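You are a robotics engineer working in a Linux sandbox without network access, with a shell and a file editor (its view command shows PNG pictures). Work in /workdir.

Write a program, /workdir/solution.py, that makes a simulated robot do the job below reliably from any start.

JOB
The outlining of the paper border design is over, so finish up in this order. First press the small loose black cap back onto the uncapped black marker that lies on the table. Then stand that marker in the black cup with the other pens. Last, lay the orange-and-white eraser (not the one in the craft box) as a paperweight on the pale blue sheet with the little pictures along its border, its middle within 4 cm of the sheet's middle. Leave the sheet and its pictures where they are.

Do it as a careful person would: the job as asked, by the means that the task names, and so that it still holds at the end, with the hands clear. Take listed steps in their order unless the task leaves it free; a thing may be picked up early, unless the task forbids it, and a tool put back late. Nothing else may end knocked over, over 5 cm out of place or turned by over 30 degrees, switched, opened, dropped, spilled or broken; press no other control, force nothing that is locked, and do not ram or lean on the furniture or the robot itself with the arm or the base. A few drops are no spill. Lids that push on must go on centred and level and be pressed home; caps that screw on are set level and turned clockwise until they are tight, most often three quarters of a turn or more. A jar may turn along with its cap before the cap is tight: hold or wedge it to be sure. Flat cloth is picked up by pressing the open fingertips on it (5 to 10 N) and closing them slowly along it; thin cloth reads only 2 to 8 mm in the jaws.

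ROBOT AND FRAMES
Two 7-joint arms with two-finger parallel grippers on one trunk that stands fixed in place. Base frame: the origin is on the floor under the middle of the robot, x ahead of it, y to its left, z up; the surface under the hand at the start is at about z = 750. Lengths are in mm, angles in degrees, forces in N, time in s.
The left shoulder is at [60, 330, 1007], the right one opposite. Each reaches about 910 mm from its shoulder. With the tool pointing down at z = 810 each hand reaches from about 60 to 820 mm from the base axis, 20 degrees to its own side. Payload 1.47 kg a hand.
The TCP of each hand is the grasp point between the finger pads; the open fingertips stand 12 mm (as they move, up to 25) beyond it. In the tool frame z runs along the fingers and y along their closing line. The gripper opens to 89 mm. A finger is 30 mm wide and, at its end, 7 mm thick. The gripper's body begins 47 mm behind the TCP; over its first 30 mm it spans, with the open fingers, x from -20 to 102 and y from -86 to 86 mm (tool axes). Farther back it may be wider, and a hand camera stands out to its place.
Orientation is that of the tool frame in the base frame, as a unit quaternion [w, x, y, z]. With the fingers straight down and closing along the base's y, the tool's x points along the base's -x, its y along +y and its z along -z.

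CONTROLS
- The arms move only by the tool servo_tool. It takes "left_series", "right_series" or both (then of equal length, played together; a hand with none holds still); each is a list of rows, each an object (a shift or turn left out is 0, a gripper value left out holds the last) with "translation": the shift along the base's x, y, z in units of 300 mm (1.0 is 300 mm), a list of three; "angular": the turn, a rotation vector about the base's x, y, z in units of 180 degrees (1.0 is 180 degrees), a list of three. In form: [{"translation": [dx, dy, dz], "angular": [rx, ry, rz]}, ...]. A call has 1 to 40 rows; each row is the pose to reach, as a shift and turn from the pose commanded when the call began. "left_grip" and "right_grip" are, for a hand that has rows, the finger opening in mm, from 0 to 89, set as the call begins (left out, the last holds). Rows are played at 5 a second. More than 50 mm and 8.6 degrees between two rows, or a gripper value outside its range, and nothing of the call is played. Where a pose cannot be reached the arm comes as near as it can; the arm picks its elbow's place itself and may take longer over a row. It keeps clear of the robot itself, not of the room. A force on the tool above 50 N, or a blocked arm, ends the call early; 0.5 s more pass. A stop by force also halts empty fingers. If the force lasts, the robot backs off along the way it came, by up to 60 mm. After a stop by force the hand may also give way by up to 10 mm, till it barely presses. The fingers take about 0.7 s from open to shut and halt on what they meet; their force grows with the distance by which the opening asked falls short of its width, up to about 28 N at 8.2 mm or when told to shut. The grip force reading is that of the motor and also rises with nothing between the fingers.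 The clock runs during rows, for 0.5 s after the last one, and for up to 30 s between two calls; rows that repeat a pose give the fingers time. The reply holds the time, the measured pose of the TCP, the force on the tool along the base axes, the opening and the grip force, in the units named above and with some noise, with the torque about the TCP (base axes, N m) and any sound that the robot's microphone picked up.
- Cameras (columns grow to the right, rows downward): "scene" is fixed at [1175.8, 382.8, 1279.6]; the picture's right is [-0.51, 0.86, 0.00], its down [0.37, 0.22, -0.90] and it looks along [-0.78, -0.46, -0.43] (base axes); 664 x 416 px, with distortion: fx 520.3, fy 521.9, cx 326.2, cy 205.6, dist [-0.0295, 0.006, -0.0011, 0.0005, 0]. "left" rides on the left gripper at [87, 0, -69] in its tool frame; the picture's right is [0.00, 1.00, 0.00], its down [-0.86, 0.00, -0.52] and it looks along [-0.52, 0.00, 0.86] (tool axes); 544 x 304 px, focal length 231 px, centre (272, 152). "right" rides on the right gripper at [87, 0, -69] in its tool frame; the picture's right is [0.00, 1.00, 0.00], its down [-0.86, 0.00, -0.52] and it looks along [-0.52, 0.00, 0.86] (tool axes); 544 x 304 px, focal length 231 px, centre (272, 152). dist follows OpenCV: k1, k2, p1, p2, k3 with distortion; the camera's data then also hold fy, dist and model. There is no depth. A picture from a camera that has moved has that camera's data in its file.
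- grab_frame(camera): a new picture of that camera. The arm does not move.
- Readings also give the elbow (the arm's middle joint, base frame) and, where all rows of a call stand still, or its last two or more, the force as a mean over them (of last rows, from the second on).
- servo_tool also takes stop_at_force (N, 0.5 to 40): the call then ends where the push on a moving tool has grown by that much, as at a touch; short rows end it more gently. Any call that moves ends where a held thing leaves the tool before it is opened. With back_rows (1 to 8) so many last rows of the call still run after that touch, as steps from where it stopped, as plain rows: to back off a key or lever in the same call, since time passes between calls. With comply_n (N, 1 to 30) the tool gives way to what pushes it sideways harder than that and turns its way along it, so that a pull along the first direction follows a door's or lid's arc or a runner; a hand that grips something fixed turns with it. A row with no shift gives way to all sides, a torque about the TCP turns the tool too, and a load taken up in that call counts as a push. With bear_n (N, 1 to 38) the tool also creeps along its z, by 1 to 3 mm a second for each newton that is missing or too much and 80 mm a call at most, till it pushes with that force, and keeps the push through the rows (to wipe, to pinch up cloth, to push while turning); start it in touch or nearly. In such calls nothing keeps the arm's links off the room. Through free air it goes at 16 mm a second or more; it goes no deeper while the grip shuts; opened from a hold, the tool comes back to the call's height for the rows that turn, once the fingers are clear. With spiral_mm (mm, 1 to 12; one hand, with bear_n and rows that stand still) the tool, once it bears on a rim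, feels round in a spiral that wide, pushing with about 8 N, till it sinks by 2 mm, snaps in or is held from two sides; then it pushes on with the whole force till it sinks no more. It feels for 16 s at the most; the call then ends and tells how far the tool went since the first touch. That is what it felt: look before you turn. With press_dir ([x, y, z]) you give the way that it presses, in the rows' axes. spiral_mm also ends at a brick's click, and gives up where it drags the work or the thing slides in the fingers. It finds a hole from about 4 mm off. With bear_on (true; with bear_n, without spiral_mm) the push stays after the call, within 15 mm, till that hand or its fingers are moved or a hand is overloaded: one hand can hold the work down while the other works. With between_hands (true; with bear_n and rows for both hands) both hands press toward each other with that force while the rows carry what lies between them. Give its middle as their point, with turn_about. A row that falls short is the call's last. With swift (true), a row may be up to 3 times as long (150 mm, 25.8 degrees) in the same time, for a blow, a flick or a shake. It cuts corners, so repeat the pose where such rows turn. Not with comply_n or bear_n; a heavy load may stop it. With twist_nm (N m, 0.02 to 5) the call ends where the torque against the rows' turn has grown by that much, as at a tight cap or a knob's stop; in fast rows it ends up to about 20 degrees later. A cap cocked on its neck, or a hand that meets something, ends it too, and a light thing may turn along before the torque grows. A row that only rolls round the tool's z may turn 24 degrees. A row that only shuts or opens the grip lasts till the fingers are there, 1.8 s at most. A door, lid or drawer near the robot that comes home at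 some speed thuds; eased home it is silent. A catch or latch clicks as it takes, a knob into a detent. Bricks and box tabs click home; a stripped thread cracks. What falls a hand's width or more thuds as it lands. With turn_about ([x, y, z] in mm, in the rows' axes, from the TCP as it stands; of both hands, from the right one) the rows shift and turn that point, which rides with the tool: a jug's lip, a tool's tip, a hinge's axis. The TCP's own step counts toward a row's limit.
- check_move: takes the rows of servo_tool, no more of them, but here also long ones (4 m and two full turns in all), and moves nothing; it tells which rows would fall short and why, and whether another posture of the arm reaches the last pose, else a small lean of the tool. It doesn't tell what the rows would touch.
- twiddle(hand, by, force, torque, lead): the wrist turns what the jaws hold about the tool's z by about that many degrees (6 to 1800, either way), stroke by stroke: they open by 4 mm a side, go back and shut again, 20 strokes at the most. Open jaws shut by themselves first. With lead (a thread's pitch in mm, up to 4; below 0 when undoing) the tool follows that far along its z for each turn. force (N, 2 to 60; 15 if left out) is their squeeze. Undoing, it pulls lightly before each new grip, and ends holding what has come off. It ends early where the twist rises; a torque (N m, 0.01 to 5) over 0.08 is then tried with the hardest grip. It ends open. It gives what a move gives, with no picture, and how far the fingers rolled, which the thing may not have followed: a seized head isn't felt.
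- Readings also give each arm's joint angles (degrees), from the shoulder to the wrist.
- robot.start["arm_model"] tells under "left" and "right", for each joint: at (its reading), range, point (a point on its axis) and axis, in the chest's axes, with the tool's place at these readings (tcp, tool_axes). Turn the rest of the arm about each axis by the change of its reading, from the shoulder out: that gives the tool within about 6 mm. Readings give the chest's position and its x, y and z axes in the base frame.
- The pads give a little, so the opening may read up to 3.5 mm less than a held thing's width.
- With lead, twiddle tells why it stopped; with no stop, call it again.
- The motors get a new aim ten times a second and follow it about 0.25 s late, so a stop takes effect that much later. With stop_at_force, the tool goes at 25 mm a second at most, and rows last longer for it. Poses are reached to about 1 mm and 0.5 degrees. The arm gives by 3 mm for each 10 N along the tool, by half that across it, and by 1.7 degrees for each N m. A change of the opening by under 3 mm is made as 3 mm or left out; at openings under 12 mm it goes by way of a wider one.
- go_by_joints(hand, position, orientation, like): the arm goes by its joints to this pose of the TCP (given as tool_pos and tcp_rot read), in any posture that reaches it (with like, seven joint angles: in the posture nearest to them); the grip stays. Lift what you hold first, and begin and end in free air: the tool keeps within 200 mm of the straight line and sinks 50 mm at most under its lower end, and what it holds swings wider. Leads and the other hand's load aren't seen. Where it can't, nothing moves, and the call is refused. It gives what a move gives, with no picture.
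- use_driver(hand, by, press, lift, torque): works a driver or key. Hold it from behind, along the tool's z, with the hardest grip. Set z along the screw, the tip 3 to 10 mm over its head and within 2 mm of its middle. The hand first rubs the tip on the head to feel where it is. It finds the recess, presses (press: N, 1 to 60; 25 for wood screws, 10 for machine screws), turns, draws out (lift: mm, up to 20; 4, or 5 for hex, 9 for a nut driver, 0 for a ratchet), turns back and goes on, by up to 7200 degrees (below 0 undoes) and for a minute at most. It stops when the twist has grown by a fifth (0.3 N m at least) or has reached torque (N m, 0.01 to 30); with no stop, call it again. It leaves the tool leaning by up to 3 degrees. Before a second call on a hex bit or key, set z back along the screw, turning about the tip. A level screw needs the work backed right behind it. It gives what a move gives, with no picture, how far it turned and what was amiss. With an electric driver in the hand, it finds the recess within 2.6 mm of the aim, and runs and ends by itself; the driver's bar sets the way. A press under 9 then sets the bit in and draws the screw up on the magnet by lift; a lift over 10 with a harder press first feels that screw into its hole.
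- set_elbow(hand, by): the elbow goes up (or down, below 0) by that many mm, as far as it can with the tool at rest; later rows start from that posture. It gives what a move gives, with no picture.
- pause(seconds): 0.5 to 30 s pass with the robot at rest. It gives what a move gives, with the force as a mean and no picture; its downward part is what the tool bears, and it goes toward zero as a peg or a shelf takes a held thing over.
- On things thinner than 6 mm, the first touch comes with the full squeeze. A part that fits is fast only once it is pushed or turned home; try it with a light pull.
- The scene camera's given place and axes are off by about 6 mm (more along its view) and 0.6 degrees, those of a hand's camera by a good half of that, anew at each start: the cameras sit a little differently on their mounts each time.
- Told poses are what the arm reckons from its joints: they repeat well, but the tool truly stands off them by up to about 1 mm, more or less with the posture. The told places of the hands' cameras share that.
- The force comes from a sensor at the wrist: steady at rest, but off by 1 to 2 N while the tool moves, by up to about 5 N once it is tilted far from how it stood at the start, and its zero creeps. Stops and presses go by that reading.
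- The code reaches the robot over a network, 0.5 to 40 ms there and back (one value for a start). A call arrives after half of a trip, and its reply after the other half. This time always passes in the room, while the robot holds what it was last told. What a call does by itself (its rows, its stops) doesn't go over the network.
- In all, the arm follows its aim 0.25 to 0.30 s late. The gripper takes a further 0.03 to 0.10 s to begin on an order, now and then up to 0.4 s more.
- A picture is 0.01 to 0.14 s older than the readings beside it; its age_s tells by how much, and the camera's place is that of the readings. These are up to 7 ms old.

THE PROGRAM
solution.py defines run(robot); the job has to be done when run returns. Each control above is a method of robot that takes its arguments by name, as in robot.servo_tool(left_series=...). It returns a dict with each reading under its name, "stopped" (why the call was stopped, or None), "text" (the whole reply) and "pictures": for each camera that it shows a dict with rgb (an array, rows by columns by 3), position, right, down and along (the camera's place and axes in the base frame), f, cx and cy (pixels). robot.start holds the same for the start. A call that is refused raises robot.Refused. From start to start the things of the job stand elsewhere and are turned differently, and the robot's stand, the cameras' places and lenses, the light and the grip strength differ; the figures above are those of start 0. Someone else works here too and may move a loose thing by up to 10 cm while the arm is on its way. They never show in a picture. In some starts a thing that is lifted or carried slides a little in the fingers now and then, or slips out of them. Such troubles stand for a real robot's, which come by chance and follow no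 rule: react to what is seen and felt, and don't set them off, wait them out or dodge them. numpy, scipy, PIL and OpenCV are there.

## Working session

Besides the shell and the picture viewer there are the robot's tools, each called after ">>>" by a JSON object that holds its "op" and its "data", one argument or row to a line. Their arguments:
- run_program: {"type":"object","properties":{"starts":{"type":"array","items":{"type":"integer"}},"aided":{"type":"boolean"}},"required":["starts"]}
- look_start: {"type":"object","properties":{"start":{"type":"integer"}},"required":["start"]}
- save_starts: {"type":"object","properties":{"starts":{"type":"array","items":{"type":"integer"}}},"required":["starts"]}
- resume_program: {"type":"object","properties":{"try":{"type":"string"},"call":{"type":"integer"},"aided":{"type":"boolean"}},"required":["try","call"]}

Start 0 reads:
clock: 0.0
left_tool_pos: [408.6, 217.7, 1063.9]
left_tcp_rot: [0.0, 0.0, 1.0, 0.0]
left_wrist_force: [0.0, 0.0, 0.0]
left_wrist_torque: [0.0, 0.0, 0.0]
left_gripper_width: 88.9
left_grasp_force: 0.0
left_joint angles: [37.1, -22.9, -15.6, 122.6, -6.1, 79.7, -156.2]
left_elbow: [15.0, 381.9, 1297.1]
right_tool_pos: [354.3, -166.7, 1117.7]
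right_tcp_rot: [0.0, 0.0, 1.0, 0.0]
right_wrist_force: [0.0, 0.0, 0.0]
right_wrist_torque: [0.0, 0.0, 0.0]
right_gripper_width: 88.9
right_grasp_force: 0.1
right_joint angles: [64.5, -30.2, -25.1, 117.0, -12.3, 90.8, -137.7]
right_elbow: [33.9, -435.1, 1284.1]
chest position: [-0.2, -0.1, 1007.1]
chest axes: [[1.0, 0.0, 0.0], [0.0, 1.0, 0.0], [0.0, 0.0, 1.0]]
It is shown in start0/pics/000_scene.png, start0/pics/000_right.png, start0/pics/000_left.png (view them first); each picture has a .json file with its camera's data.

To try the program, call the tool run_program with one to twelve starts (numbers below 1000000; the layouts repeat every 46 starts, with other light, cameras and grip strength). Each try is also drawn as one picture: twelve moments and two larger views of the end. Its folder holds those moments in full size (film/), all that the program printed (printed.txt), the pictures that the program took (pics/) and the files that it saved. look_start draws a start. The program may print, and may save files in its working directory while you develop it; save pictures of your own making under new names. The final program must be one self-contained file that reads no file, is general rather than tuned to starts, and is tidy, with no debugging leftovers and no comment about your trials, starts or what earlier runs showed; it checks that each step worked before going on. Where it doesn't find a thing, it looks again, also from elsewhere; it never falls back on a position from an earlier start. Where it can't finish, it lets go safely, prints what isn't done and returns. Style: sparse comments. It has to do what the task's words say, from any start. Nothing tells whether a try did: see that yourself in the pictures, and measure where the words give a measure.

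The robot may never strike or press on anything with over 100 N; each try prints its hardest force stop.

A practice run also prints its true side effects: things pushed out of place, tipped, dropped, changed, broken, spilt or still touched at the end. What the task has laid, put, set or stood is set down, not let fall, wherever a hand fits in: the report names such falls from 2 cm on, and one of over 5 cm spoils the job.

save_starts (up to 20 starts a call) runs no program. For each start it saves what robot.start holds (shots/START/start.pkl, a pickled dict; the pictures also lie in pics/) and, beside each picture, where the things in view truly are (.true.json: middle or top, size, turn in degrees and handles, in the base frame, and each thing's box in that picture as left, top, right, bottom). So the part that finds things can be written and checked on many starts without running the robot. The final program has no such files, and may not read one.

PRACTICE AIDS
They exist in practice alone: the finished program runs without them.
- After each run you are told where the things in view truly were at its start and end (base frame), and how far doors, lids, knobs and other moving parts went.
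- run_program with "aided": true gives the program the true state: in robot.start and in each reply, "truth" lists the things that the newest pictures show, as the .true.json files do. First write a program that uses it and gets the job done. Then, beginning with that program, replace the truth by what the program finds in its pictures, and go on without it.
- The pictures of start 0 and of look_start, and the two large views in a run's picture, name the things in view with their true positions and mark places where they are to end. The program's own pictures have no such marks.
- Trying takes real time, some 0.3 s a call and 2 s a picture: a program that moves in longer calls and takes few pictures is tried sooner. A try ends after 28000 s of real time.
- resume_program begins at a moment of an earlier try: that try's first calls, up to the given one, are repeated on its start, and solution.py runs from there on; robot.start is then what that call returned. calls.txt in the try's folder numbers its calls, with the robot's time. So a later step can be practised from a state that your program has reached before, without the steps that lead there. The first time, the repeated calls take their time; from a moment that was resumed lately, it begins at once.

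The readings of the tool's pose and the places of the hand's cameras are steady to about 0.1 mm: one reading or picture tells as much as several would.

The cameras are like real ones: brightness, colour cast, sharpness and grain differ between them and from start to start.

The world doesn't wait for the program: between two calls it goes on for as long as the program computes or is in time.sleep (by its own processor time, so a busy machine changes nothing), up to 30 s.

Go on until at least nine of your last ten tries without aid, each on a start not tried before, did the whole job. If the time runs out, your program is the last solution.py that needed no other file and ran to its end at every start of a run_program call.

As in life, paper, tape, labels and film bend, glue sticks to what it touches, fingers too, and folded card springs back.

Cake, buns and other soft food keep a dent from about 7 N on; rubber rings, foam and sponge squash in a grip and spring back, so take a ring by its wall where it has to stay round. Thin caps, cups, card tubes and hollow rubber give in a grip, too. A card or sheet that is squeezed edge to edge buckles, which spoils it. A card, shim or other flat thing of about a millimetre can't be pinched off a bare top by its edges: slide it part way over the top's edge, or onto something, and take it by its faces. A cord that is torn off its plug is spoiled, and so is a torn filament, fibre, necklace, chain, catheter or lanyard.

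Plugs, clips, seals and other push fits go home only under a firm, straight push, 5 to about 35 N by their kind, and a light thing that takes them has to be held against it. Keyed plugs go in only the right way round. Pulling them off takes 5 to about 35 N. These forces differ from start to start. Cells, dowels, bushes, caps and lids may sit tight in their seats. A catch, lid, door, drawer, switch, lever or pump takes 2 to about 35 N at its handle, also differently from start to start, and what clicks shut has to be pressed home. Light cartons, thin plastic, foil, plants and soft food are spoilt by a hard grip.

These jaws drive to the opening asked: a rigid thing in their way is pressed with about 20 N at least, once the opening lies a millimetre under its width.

```bash
cd /workdir; ls -laR . | head -50; for f in start0/pics/*.json; do echo $f; cat $f; echo; done; nproc; free -g; python3 -c "import cv2, scipy, numpy; print(cv2.__version__, scipy.__version__, numpy.__version__)"; python3 --version
```

```text
.:
total 16
drwxr-xr-x  4 agent agent 4096 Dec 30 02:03 .
drwxr-xr-x 22 root  root  4096 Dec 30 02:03 ..
drwxr-xr-x  2 agent agent 4096 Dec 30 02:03 pics
drwxr-xr-x  3 agent agent 4096 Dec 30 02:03 start0

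./pics:
total 8
drwxr-xr-x 2 agent agent 4096 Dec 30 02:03 .
drwxr-xr-x 4 agent agent 4096 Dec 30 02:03 ..

./start0:
total 12
drwxr-xr-x 3 agent agent 4096 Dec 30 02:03 .
drwxr-xr-x 4 agent agent 4096 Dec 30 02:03 ..
drwxr-xr-x 2 agent agent 4096 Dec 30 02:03 pics

./start0/pics:
total 932
drwxr-xr-x 2 agent agent   4096 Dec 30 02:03 .
drwxr-xr-x 3 agent agent   4096 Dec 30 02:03 ..
-rw-r--r-- 1 agent agent    193 Jan  1  1970 000_left.json
-rw-r--r-- 1 agent agent 239115 Jan  1  1970 000_left.png
-rw-r--r-- 1 agent agent    194 Jan  1  1970 000_right.json
-rw-r--r-- 1 agent agent 255730 Jan  1  1970 000_right.png
-rw-r--r-- 1 agent agent    272 Jan  1  1970 000_scene.json
-rw-r--r-- 1 agent agent 432761 Jan  1  1970 000_scene.png
start0/pics/000_left.json
{"position": [322.0, 218.2, 1133.5], "right": [-0.0013, 1.0, 0.0004], "down": [0.8564, 0.0009, 0.5162], "along": [0.5162, 0.0011, -0.8564], "f": 231.3, "cx": 272.0, "cy": 152.0, "age_s": 0.021}
start0/pics/000_right.json
{"position": [268.2, -167.5, 1187.0], "right": [-0.001, 1.0, -0.0004], "down": [0.8563, 0.0011, 0.5165], "along": [0.5165, 0.0002, -0.8563], "f": 231.3, "cx": 272.0, "cy": 152.0, "age_s": 0.039}
start0/pics/000_scene.json
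{"position": [1175.8, 382.8, 1279.6], "right": [-0.512, 0.859, 0.0], "down": [0.3656, 0.218, -0.9049], "along": [-0.7773, -0.4633, -0.4257], "f": 520.3, "cx": 326.2, "cy": 205.6, "fy": 521.9, "dist": [-0.0295, 0.006, -0.0011, 0.0005, 0], "model": "radial", "age_s": 0.036}
2
               total        used        free      shared  buff/cache   available
Mem:               3           0           3           0           0           3
Swap:              0           0           0
4.12.0 1.16.1 2.3.5
Python 3.13.15
```

View /workdir/start0/pics/000_scene.png

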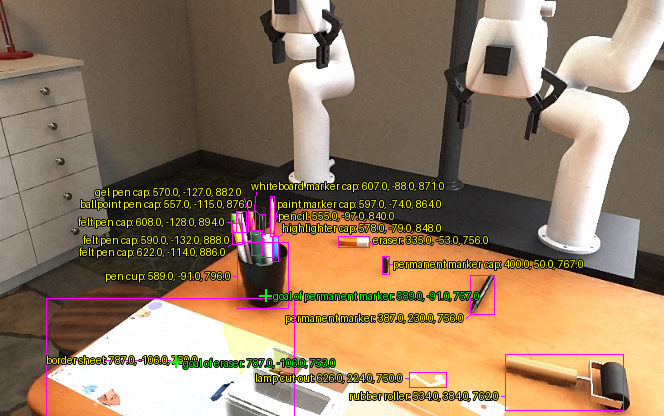

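View /workdir/start0/pics/000_right.png

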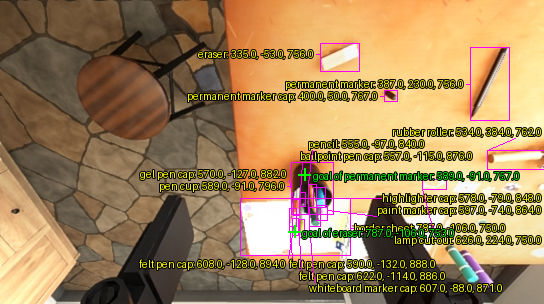

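View /workdir/start0/pics/000_left.png

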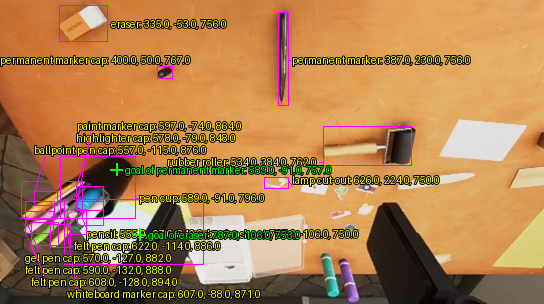

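>>> {"op": "save_starts", "data": {
  "starts": [0,1,2,3,4,5,6,7,8,9,10,11,12,13,14,15,16,17,18,19]
}}

```text
shots/0: start.pkl, pics/000_scene.true.json, pics/000_right.true.json, pics/000_left.true.json
shots/1: start.pkl, pics/000_scene.true.json, pics/000_right.true.json, pics/000_left.true.json
shots/2: start.pkl, pics/000_scene.true.json, pics/000_right.true.json, pics/000_left.true.json
shots/3: start.pkl, pics/000_scene.true.json, pics/000_right.true.json, pics/000_left.true.json
shots/4: start.pkl, pics/000_scene.true.json, pics/000_right.true.json, pics/000_left.true.json
shots/5: start.pkl, pics/000_scene.true.json, pics/000_right.true.json, pics/000_left.true.json
shots/6: start.pkl, pics/000_scene.true.json, pics/000_right.true.json, pics/000_left.true.json
shots/7: start.pkl, pics/000_scene.true.json, pics/000_right.true.json, pics/000_left.true.json
shots/8: start.pkl, pics/000_scene.true.json, pics/000_right.true.json, pics/000_left.true.json
shots/9: start.pkl, pics/000_scene.true.json, pics/000_right.true.json, pics/000_left.true.json
shots/10: start.pkl, pics/000_scene.true.json, pics/000_right.true.json, pics/000_left.true.json
shots/11: start.pkl, pics/000_scene.true.json, pics/000_right.true.json, pics/000_left.true.json
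shots/12: start.pkl, pics/000_scene.true.json, pics/000_right.true.json, pics/000_left.true.json
shots/13: start.pkl, pics/000_scene.true.json, pics/000_right.true.json, pics/000_left.true.json
shots/14: start.pkl, pics/000_scene.true.json, pics/000_right.true.json, pics/000_left.true.json
shots/15: start.pkl, pics/000_scene.true.json, pics/000_right.true.json, pics/000_left.true.json
shots/16: start.pkl, pics/000_scene.true.json, pics/000_right.true.json, pics/000_left.true.json
shots/17: start.pkl, pics/000_scene.true.json, pics/000_right.true.json, pics/000_left.true.json
shots/18: start.pkl, pics/000_scene.true.json, pics/000_right.true.json, pics/000_left.true.json
shots/19: start.pkl, pics/000_scene.true.json, pics/000_right.true.json, pics/000_left.true.json
```

```bash
cd /workdir; ls shots/0 shots/0/pics; cat shots/0/pics/000_scene.true.json; echo; python3 -c "
import pickle
d=pickle.load(open('shots/0/start.pkl','rb'))
for k,v in d.items():
    if k=='pictures':
        for c,p in v.items():
            print(c,{a:(b.shape if hasattr(b,'shape') and a=='rgb' else b) for a,b in p.items()})
    else: print(k,repr(v))
"
```

```text
shots/0:
pics
start.pkl

shots/0/pics:
000_left.json
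000_left.png
000_left.true.json
000_right.json
000_right.png
000_right.true.json
000_scene.json
000_scene.png
000_scene.true.json
{"time_s": 0.0, "things": [{"name": "permanent marker", "centre": [387.0, 230.0, 756.0], "size": [11.0, 11.0, 134.0], "yaw": 90.0, "tilt": 90, "foot_top_z": [750.0, 761.0], "box": [470, 275, 494, 314]}, {"name": "pen cup", "centre": [589.0, -91.0, 796.0], "size": [84.0, 82.0, 92.0], "yaw": -167.0, "tilt": 0, "foot_top_z": [750.0, 842.0], "box": [237, 242, 288, 308]}, {"name": "eraser", "centre": [335.0, -53.0, 756.0], "size": [62.0, 22.0, 12.0], "yaw": 114.0, "tilt": 0, "foot_top_z": [750.0, 762.0], "box": [338, 236, 369, 247]}, {"name": "border sheet", "centre": [787.0, -106.0, 750.0], "corners": [[670.0, 26.0, 750.0], [688.0, -252.0, 750.0], [904.0, -238.0, 750.0], [886.0, 41.0, 750.0]], "top_z": 750.0, "own_corners": [[904.0, -238.0, 750.0], [886.0, 41.0, 750.0], [670.0, 26.0, 750.0], [688.0, -252.0, 750.0]], "lies_open": 1.0, "box": [46, 298, 294, 421]}, {"name": "ballpoint pen cap", "centre": [557.0, -115.0, 876.0], "size": [9.0, 9.0, 34.0], "yaw": -129.0, "tilt": 8, "foot_top_z": [859.0, 894.0], "box": [259, 214, 265, 234]}, {"name": "gel pen cap", "centre": [570.0, -127.0, 882.0], "size": [10.0, 10.0, 34.0], "yaw": -85.0, "tilt": 8, "foot_top_z": [865.0, 900.0], "box": [248, 211, 255, 231]}, {"name": "felt pen cap", "centre": [590.0, -132.0, 888.0], "size": [11.0, 11.0, 34.0], "yaw": -37.0, "tilt": 8, "foot_top_z": [870.0, 906.0], "box": [236, 211, 246, 232]}, {"name": "felt pen cap", "centre": [608.0, -128.0, 894.0], "size": [11.0, 11.0, 34.0], "yaw": 12.0, "tilt": 8, "foot_top_z": [877.0, 912.0], "box": [231, 213, 241, 232]}, {"name": "permanent marker cap", "centre": [400.0, 50.0, 767.0], "size": [12.0, 12.0, 34.0], "yaw": 90.0, "tilt":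 0, "foot_top_z": [750.0, 784.0], "box": [382, 256, 389, 274]}, {"name": "pencil", "centre": [555.0, -97.0, 840.0], "size": [8.0, 7.0, 172.0], "yaw": -177.0, "tilt": 8, "foot_top_z": [754.0, 925.0], "box": [270, 196, 274, 236]}, {"name": "felt pen cap", "centre": [622.0, -114.0, 886.0], "size": [11.0, 11.0, 34.0], "yaw": 63.0, "tilt": 8, "foot_top_z": [869.0, 904.0], "box": [232, 223, 242, 244]}, {"name": "highlighter cap", "centre": [578.0, -79.0, 848.0], "size": [20.0, 20.0, 36.0], "yaw": -17.0, "tilt": 0, "foot_top_z": [830.0, 866.0], "box": [272, 236, 278, 261]}, {"name": "whiteboard marker cap", "centre": [607.0, -88.0, 871.0], "size": [18.0, 18.0, 36.0], "yaw": 132.0, "tilt": 0, "foot_top_z": [853.0, 889.0], "box": [251, 230, 262, 255]}, {"name": "rubber roller", "centre": [534.0, 384.0, 762.0], "size": [146.0, 72.0, 23.0], "yaw": 98.0, "tilt": 1, "foot_top_z": [750.0, 775.0], "box": [505, 354, 623, 410]}, {"name": "paint marker cap", "centre": [597.0, -74.0, 864.0], "size": [17.0, 17.0, 36.0], "yaw": -132.0, "tilt": 0, "foot_top_z": [846.0, 882.0], "box": [261, 233, 273, 257]}, {"name": "lamp cut-out", "centre": [626.0, 224.0, 750.0], "corners": [[608.0, 236.0, 750.0], [621.0, 200.0, 750.0], [636.0, 197.0, 750.0], [621.0, 247.0, 751.0]], "top_z": 751.0, "own_corners": [[636.0, 197.0, 750.0], [639.0, 229.0, 750.0], [608.0, 236.0, 750.0], [621.0, 200.0, 750.0]], "lies_open": 1.0, "box": [409, 372, 446, 387]}]}
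stopped None
text 'clock: 0.0\nleft_tool_pos: [408.6, 217.7, 1063.9]\nleft_tcp_rot: [0.0, 0.0, 1.0, 0.0]\nleft_wrist_force: [0.0, 0.0, 0.0]\nleft_wrist_torque: [0.0, 0.0, 0.0]\nleft_gripper_width: 88.9\nleft_grasp_force: 0.0\nleft_joint angles: [37.1, -22.9, -15.6, 122.6, -6.1, 79.7, -156.2]\nleft_elbow: [15.0, 381.9, 1297.1]\nright_tool_pos: [354.3, -166.7, 1117.7]\nright_tcp_rot: [0.0, 0.0, 1.0, 0.0]\nright_wrist_force: [0.0, 0.0, 0.0]\nright_wrist_torque: [0.0, 0.0, 0.0]\nright_gripper_width: 88.9\nright_grasp_force: 0.1\nright_joint angles: [64.5, -30.2, -25.1, 117.0, -12.3, 90.8, -137.7]\nright_elbow: [33.9, -435.1, 1284.1]\nchest position: [-0.2, -0.1, 1007.1]\nchest axes: [[1.0, 0.0, 0.0], [0.0, 1.0, 0.0], [0.0, 0.0, 1.0]]'
clock 0.0
left_tool_pos [408.6, 217.7, 1063.9]
left_tcp_rot [0.0, 0.0, 1.0, 0.0]
left_wrist_force [0.0, 0.0, 0.0]
left_wrist_torque [0.0, 0.0, 0.0]
left_gripper_width 88.9
left_grasp_force 0.0
left_joint angles [37.1, -22.9, -15.6, 122.6, -6.1, 79.7, -156.2]
left_elbow [15.0, 381.9, 1297.1]
right_tool_pos [354.3, -166.7, 1117.7]
right_tcp_rot [0.0, 0.0, 1.0, 0.0]
right_wrist_force [0.0, 0.0, 0.0]
right_wrist_torque [0.0, 0.0, 0.0]
right_gripper_width 88.9
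right_grasp_force 0.1
right_joint angles [64.5, -30.2, -25.1, 117.0, -12.3, 90.8, -137.7]
right_elbow [33.9, -435.1, 1284.1]
chest position [-0.2, -0.1, 1007.1]
chest axes [[1.0, 0.0, 0.0], [0.0, 1.0, 0.0], [0.0, 0.0, 1.0]]
scene {'position': array([1175.8,  382.8, 1279.6]), 'right': array([-0.512,  0.859,  0.   ]), 'down': array([ 0.3656,  0.218 , -0.9049]), 'along': array([-0.7773, -0.4633, -0.4257]), 'f': 520.3, 'cx': 326.2, 'cy': 205.6, 'fy': 521.9, 'dist': array([-0.0295,  0.006 , -0.0011,  0.0005,  0.    ]), 'model': 'radial', 'age_s': 0.036, 'rgb': (416, 664, 3)}
right {'position': array([ 268.2, -167.5, 1187. ]), 'right': array([-1.e-03,  1.e+00, -4.e-04]), 'down': array([0.8563, 0.0011, 0.5165]), 'along': array([ 5.165e-01,  2.000e-04, -8.563e-01]), 'f': 231.3, 'cx': 272.0, 'cy': 152.0, 'age_s': 0.039, 'rgb': (304, 544, 3)}
left {'position': array([ 322. ,  218.2, 1133.5]), 'right': array([-1.3e-03,  1.0e+00,  4.0e-04]), 'down': array([0.8564, 0.0009, 0.5162]), 'along': array([ 0.5162,  0.0011, -0.8564]), 'f': 231.3, 'cx': 272.0, 'cy': 152.0, 'age_s': 0.021, 'rgb': (304, 544, 3)}
arm_model {'left': {'at': [37.12, -22.93, -15.64, 122.57, -6.14, 79.67, -156.21], 'range': [[-175.0, 175.0], [-116.0, 118.0], [-175.0, 175.0], [-3.0, 181.0], [-175.0, 175.0], [-95.0, 178.0], [-175.0, 175.0]], 'point': [[60.0, 330.0, 0.0], [60.0, 330.0, 0.0], [-31.0, 398.9, 269.9], [14.7, 382.1, 289.5], [339.0, 248.3, 303.8], [339.0, 248.3, 303.8], [408.5, 217.6, 206.8]], 'axis': [[0.0, 0.0, -1.0], [0.6035, 0.7973, 0.0], [0.3106, -0.2351, -0.921], [0.3832, 0.9177, -0.105], [-0.9003, 0.3965, 0.1796], [0.4031, 0.9152, 0.0001], [0.0002, -0.0002, 1.0]], 'slides': [False, False, False, False, False, False, False], 'tcp': [408.5, 217.7, 57.0], 'tool_axes': [[-1.0, -0.0003, 0.0002], [-0.0003, 1.0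, 0.0002], [-0.0002, 0.0002, -1.0]]}, 'right': {'at': [64.46, -30.16, -25.08, 116.99, -12.32, 90.76, -137.72], 'range': [[-175.0, 175.0], [-116.0, 118.0], [-175.0, 175.0], [-3.0, 181.0], [-175.0, 175.0], [-95.0, 178.0], [-175.0, 175.0]], 'point': [[60.0, -330.0, 0.0], [60.0, -330.0, 0.0], [-3.5, -462.8, 253.3], [34.4, -435.3, 277.2], [298.2, -217.8, 357.4], [298.2, -217.8, 357.4], [354.4, -166.8, 260.4]], 'axis': [[0.0, 0.0, 1.0], [-0.9023, 0.4311, 0.0], [-0.2166, -0.4533, 0.8647], [-0.6592, 0.7212, 0.213], [0.7399, 0.6725, 0.013], [-0.6726, 0.74, -0.0004], [0.0001, -0.0005, -1.0]], 'slides': [False, False, False, False, False, False, False], 'tcp': [354.4, -166.8, 110.6], 'tool_axes': [[-1.0, 0.0003, -0.0001], [0.0003, 1.0, -0.0005], [0.0001, -0.0005, -1.0]]}}
```

>>> {"op": "save_starts", "data": {
  "starts": [20,21,22,23,24,25,26,27,28,29,30,31,32,33,34,35,36,37,38,39]
}}

```text
shots/20: start.pkl, pics/000_scene.true.json, pics/000_right.true.json, pics/000_left.true.json
shots/21: start.pkl, pics/000_scene.true.json, pics/000_right.true.json, pics/000_left.true.json
shots/22: start.pkl, pics/000_scene.true.json, pics/000_right.true.json, pics/000_left.true.json
shots/23: start.pkl, pics/000_scene.true.json, pics/000_right.true.json, pics/000_left.true.json
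shots/24: start.pkl, pics/000_scene.true.json, pics/000_right.true.json, pics/000_left.true.json
shots/25: start.pkl, pics/000_scene.true.json, pics/000_right.true.json, pics/000_left.true.json
shots/26: start.pkl, pics/000_scene.true.json, pics/000_right.true.json, pics/000_left.true.json
shots/27: start.pkl, pics/000_scene.true.json, pics/000_right.true.json, pics/000_left.true.json
shots/28: start.pkl, pics/000_scene.true.json, pics/000_right.true.json, pics/000_left.true.json
shots/29: start.pkl, pics/000_scene.true.json, pics/000_right.true.json, pics/000_left.true.json
shots/30: start.pkl, pics/000_scene.true.json, pics/000_right.true.json, pics/000_left.true.json
shots/31: start.pkl, pics/000_scene.true.json, pics/000_right.true.json, pics/000_left.true.json
shots/32: start.pkl, pics/000_scene.true.json, pics/000_right.true.json, pics/000_left.true.json
shots/33: start.pkl, pics/000_scene.true.json, pics/000_right.true.json, pics/000_left.true.json
shots/34: start.pkl, pics/000_scene.true.json, pics/000_right.true.json, pics/000_left.true.json
shots/35: start.pkl, pics/000_scene.true.json, pics/000_right.true.json, pics/000_left.true.json
shots/36: start.pkl, pics/000_scene.true.json, pics/000_right.true.json, pics/000_left.true.json
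shots/37: start.pkl, pics/000_scene.true.json, pics/000_right.true.json, pics/000_left.true.json
shots/38: start.pkl, pics/000_scene.true.json, pics/000_right.true.json, pics/000_left.true.json
shots/39: start.pkl, pics/000_scene.true.json, pics/000_right.true.json, pics/000_left.true.json
```

>>> {"op": "save_starts", "data": {
  "starts": [40,41,42,43,44,45,46,47,48,49,50,51,52,53,54,55,56,57,58,59]
}}

```text
shots/40: start.pkl, pics/000_scene.true.json, pics/000_right.true.json, pics/000_left.true.json
shots/41: start.pkl, pics/000_scene.true.json, pics/000_right.true.json, pics/000_left.true.json
shots/42: start.pkl, pics/000_scene.true.json, pics/000_right.true.json, pics/000_left.true.json
shots/43: start.pkl, pics/000_scene.true.json, pics/000_right.true.json, pics/000_left.true.json
shots/44: start.pkl, pics/000_scene.true.json, pics/000_right.true.json, pics/000_left.true.json
shots/45: start.pkl, pics/000_scene.true.json, pics/000_right.true.json, pics/000_left.true.json
shots/46: start.pkl, pics/000_scene.true.json, pics/000_right.true.json, pics/000_left.true.json
shots/47: start.pkl, pics/000_scene.true.json, pics/000_right.true.json, pics/000_left.true.json
shots/48: start.pkl, pics/000_scene.true.json, pics/000_right.true.json, pics/000_left.true.json
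shots/49: start.pkl, pics/000_scene.true.json, pics/000_right.true.json, pics/000_left.true.json
shots/50: start.pkl, pics/000_scene.true.json, pics/000_right.true.json, pics/000_left.true.json
shots/51: start.pkl, pics/000_scene.true.json, pics/000_right.true.json, pics/000_left.true.json
shots/52: start.pkl, pics/000_scene.true.json, pics/000_right.true.json, pics/000_left.true.json
shots/53: start.pkl, pics/000_scene.true.json, pics/000_right.true.json, pics/000_left.true.json
shots/54: start.pkl, pics/000_scene.true.json, pics/000_right.true.json, pics/000_left.true.json
shots/55: start.pkl, pics/000_scene.true.json, pics/000_right.true.json, pics/000_left.true.json
shots/56: start.pkl, pics/000_scene.true.json, pics/000_right.true.json, pics/000_left.true.json
shots/57: start.pkl, pics/000_scene.true.json, pics/000_right.true.json, pics/000_left.true.json
shots/58: start.pkl, pics/000_scene.true.json, pics/000_right.true.json, pics/000_left.true.json
shots/59: start.pkl, pics/000_scene.true.json, pics/000_right.true.json, pics/000_left.true.json
```

```bash
cd /workdir; mkdir -p dev; cat > dev/lib.py <<'E'
import pickle, json, numpy as np, cv2
def load(s):
    return pickle.load(open(f'/workdir/shots/{s}/start.pkl','rb'))
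def truth(s):
    out={}
    for c in ('scene','left','right'):
        for t in json.load(open(f'/workdir/shots/{s}/pics/000_{c}.true.json'))['things']:
            k=(t['name'],tuple(t['centre']))
            out.setdefault(k,dict(t,cams={}))['cams'][c]=t['box']
    return list(out.values())
def one(T,name):
    r=[t for t in T if t['name']==name]
    return r[0] if r else None
E
python3 - <<'E'
import sys; sys.path.insert(0,'dev')
from lib import *
names={}
for s in range(60):
    T=truth(s); d=load(s)
    for t in T: names[t['name']]=names.get(t['name'],0)+1
    o=f"{s:2d} "
    for n in ['permanent marker','permanent marker cap','pen cup','eraser','border sheet']:
        t=one(T,n)
        if t is None: o+=f"| {n} NONE "; continue
        o+=f"| {[int(x) for x in t['centre']]} y{t.get('yaw','')} t{t.get('tilt','')} {''.join(k[0] for k in t['cams'])} "
    print(o)
print(names)
for s in range(60):
    T=truth(s); d=load(s)
    print(s,d['left_tool_pos'],d['right_tool_pos'],d['pictures']['scene']['position'],[one(T,n)['size'] for n in ['permanent marker','permanent marker cap','pen cup','eraser'] if one(T,n)], d['chest position'])
E
```

```text
 0 | [387, 230, 756] y90.0 t90 slr | [400, 50, 767] y90.0 t0 slr | [589, -91, 796] y-167.0 t0 slr | [335, -53, 756] y114.0 t0 slr | [787, -106, 750] y t slr Traceback (most recent call last):
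  File "<stdin>", line 5, in <module>
  File "/workdir/dev/lib.py", line 9, in truth
    out.setdefault(k,dict(t,cams={}))['cams'][c]=t['box']
                                                 ~^^^^^^^
KeyError: 'box'
```

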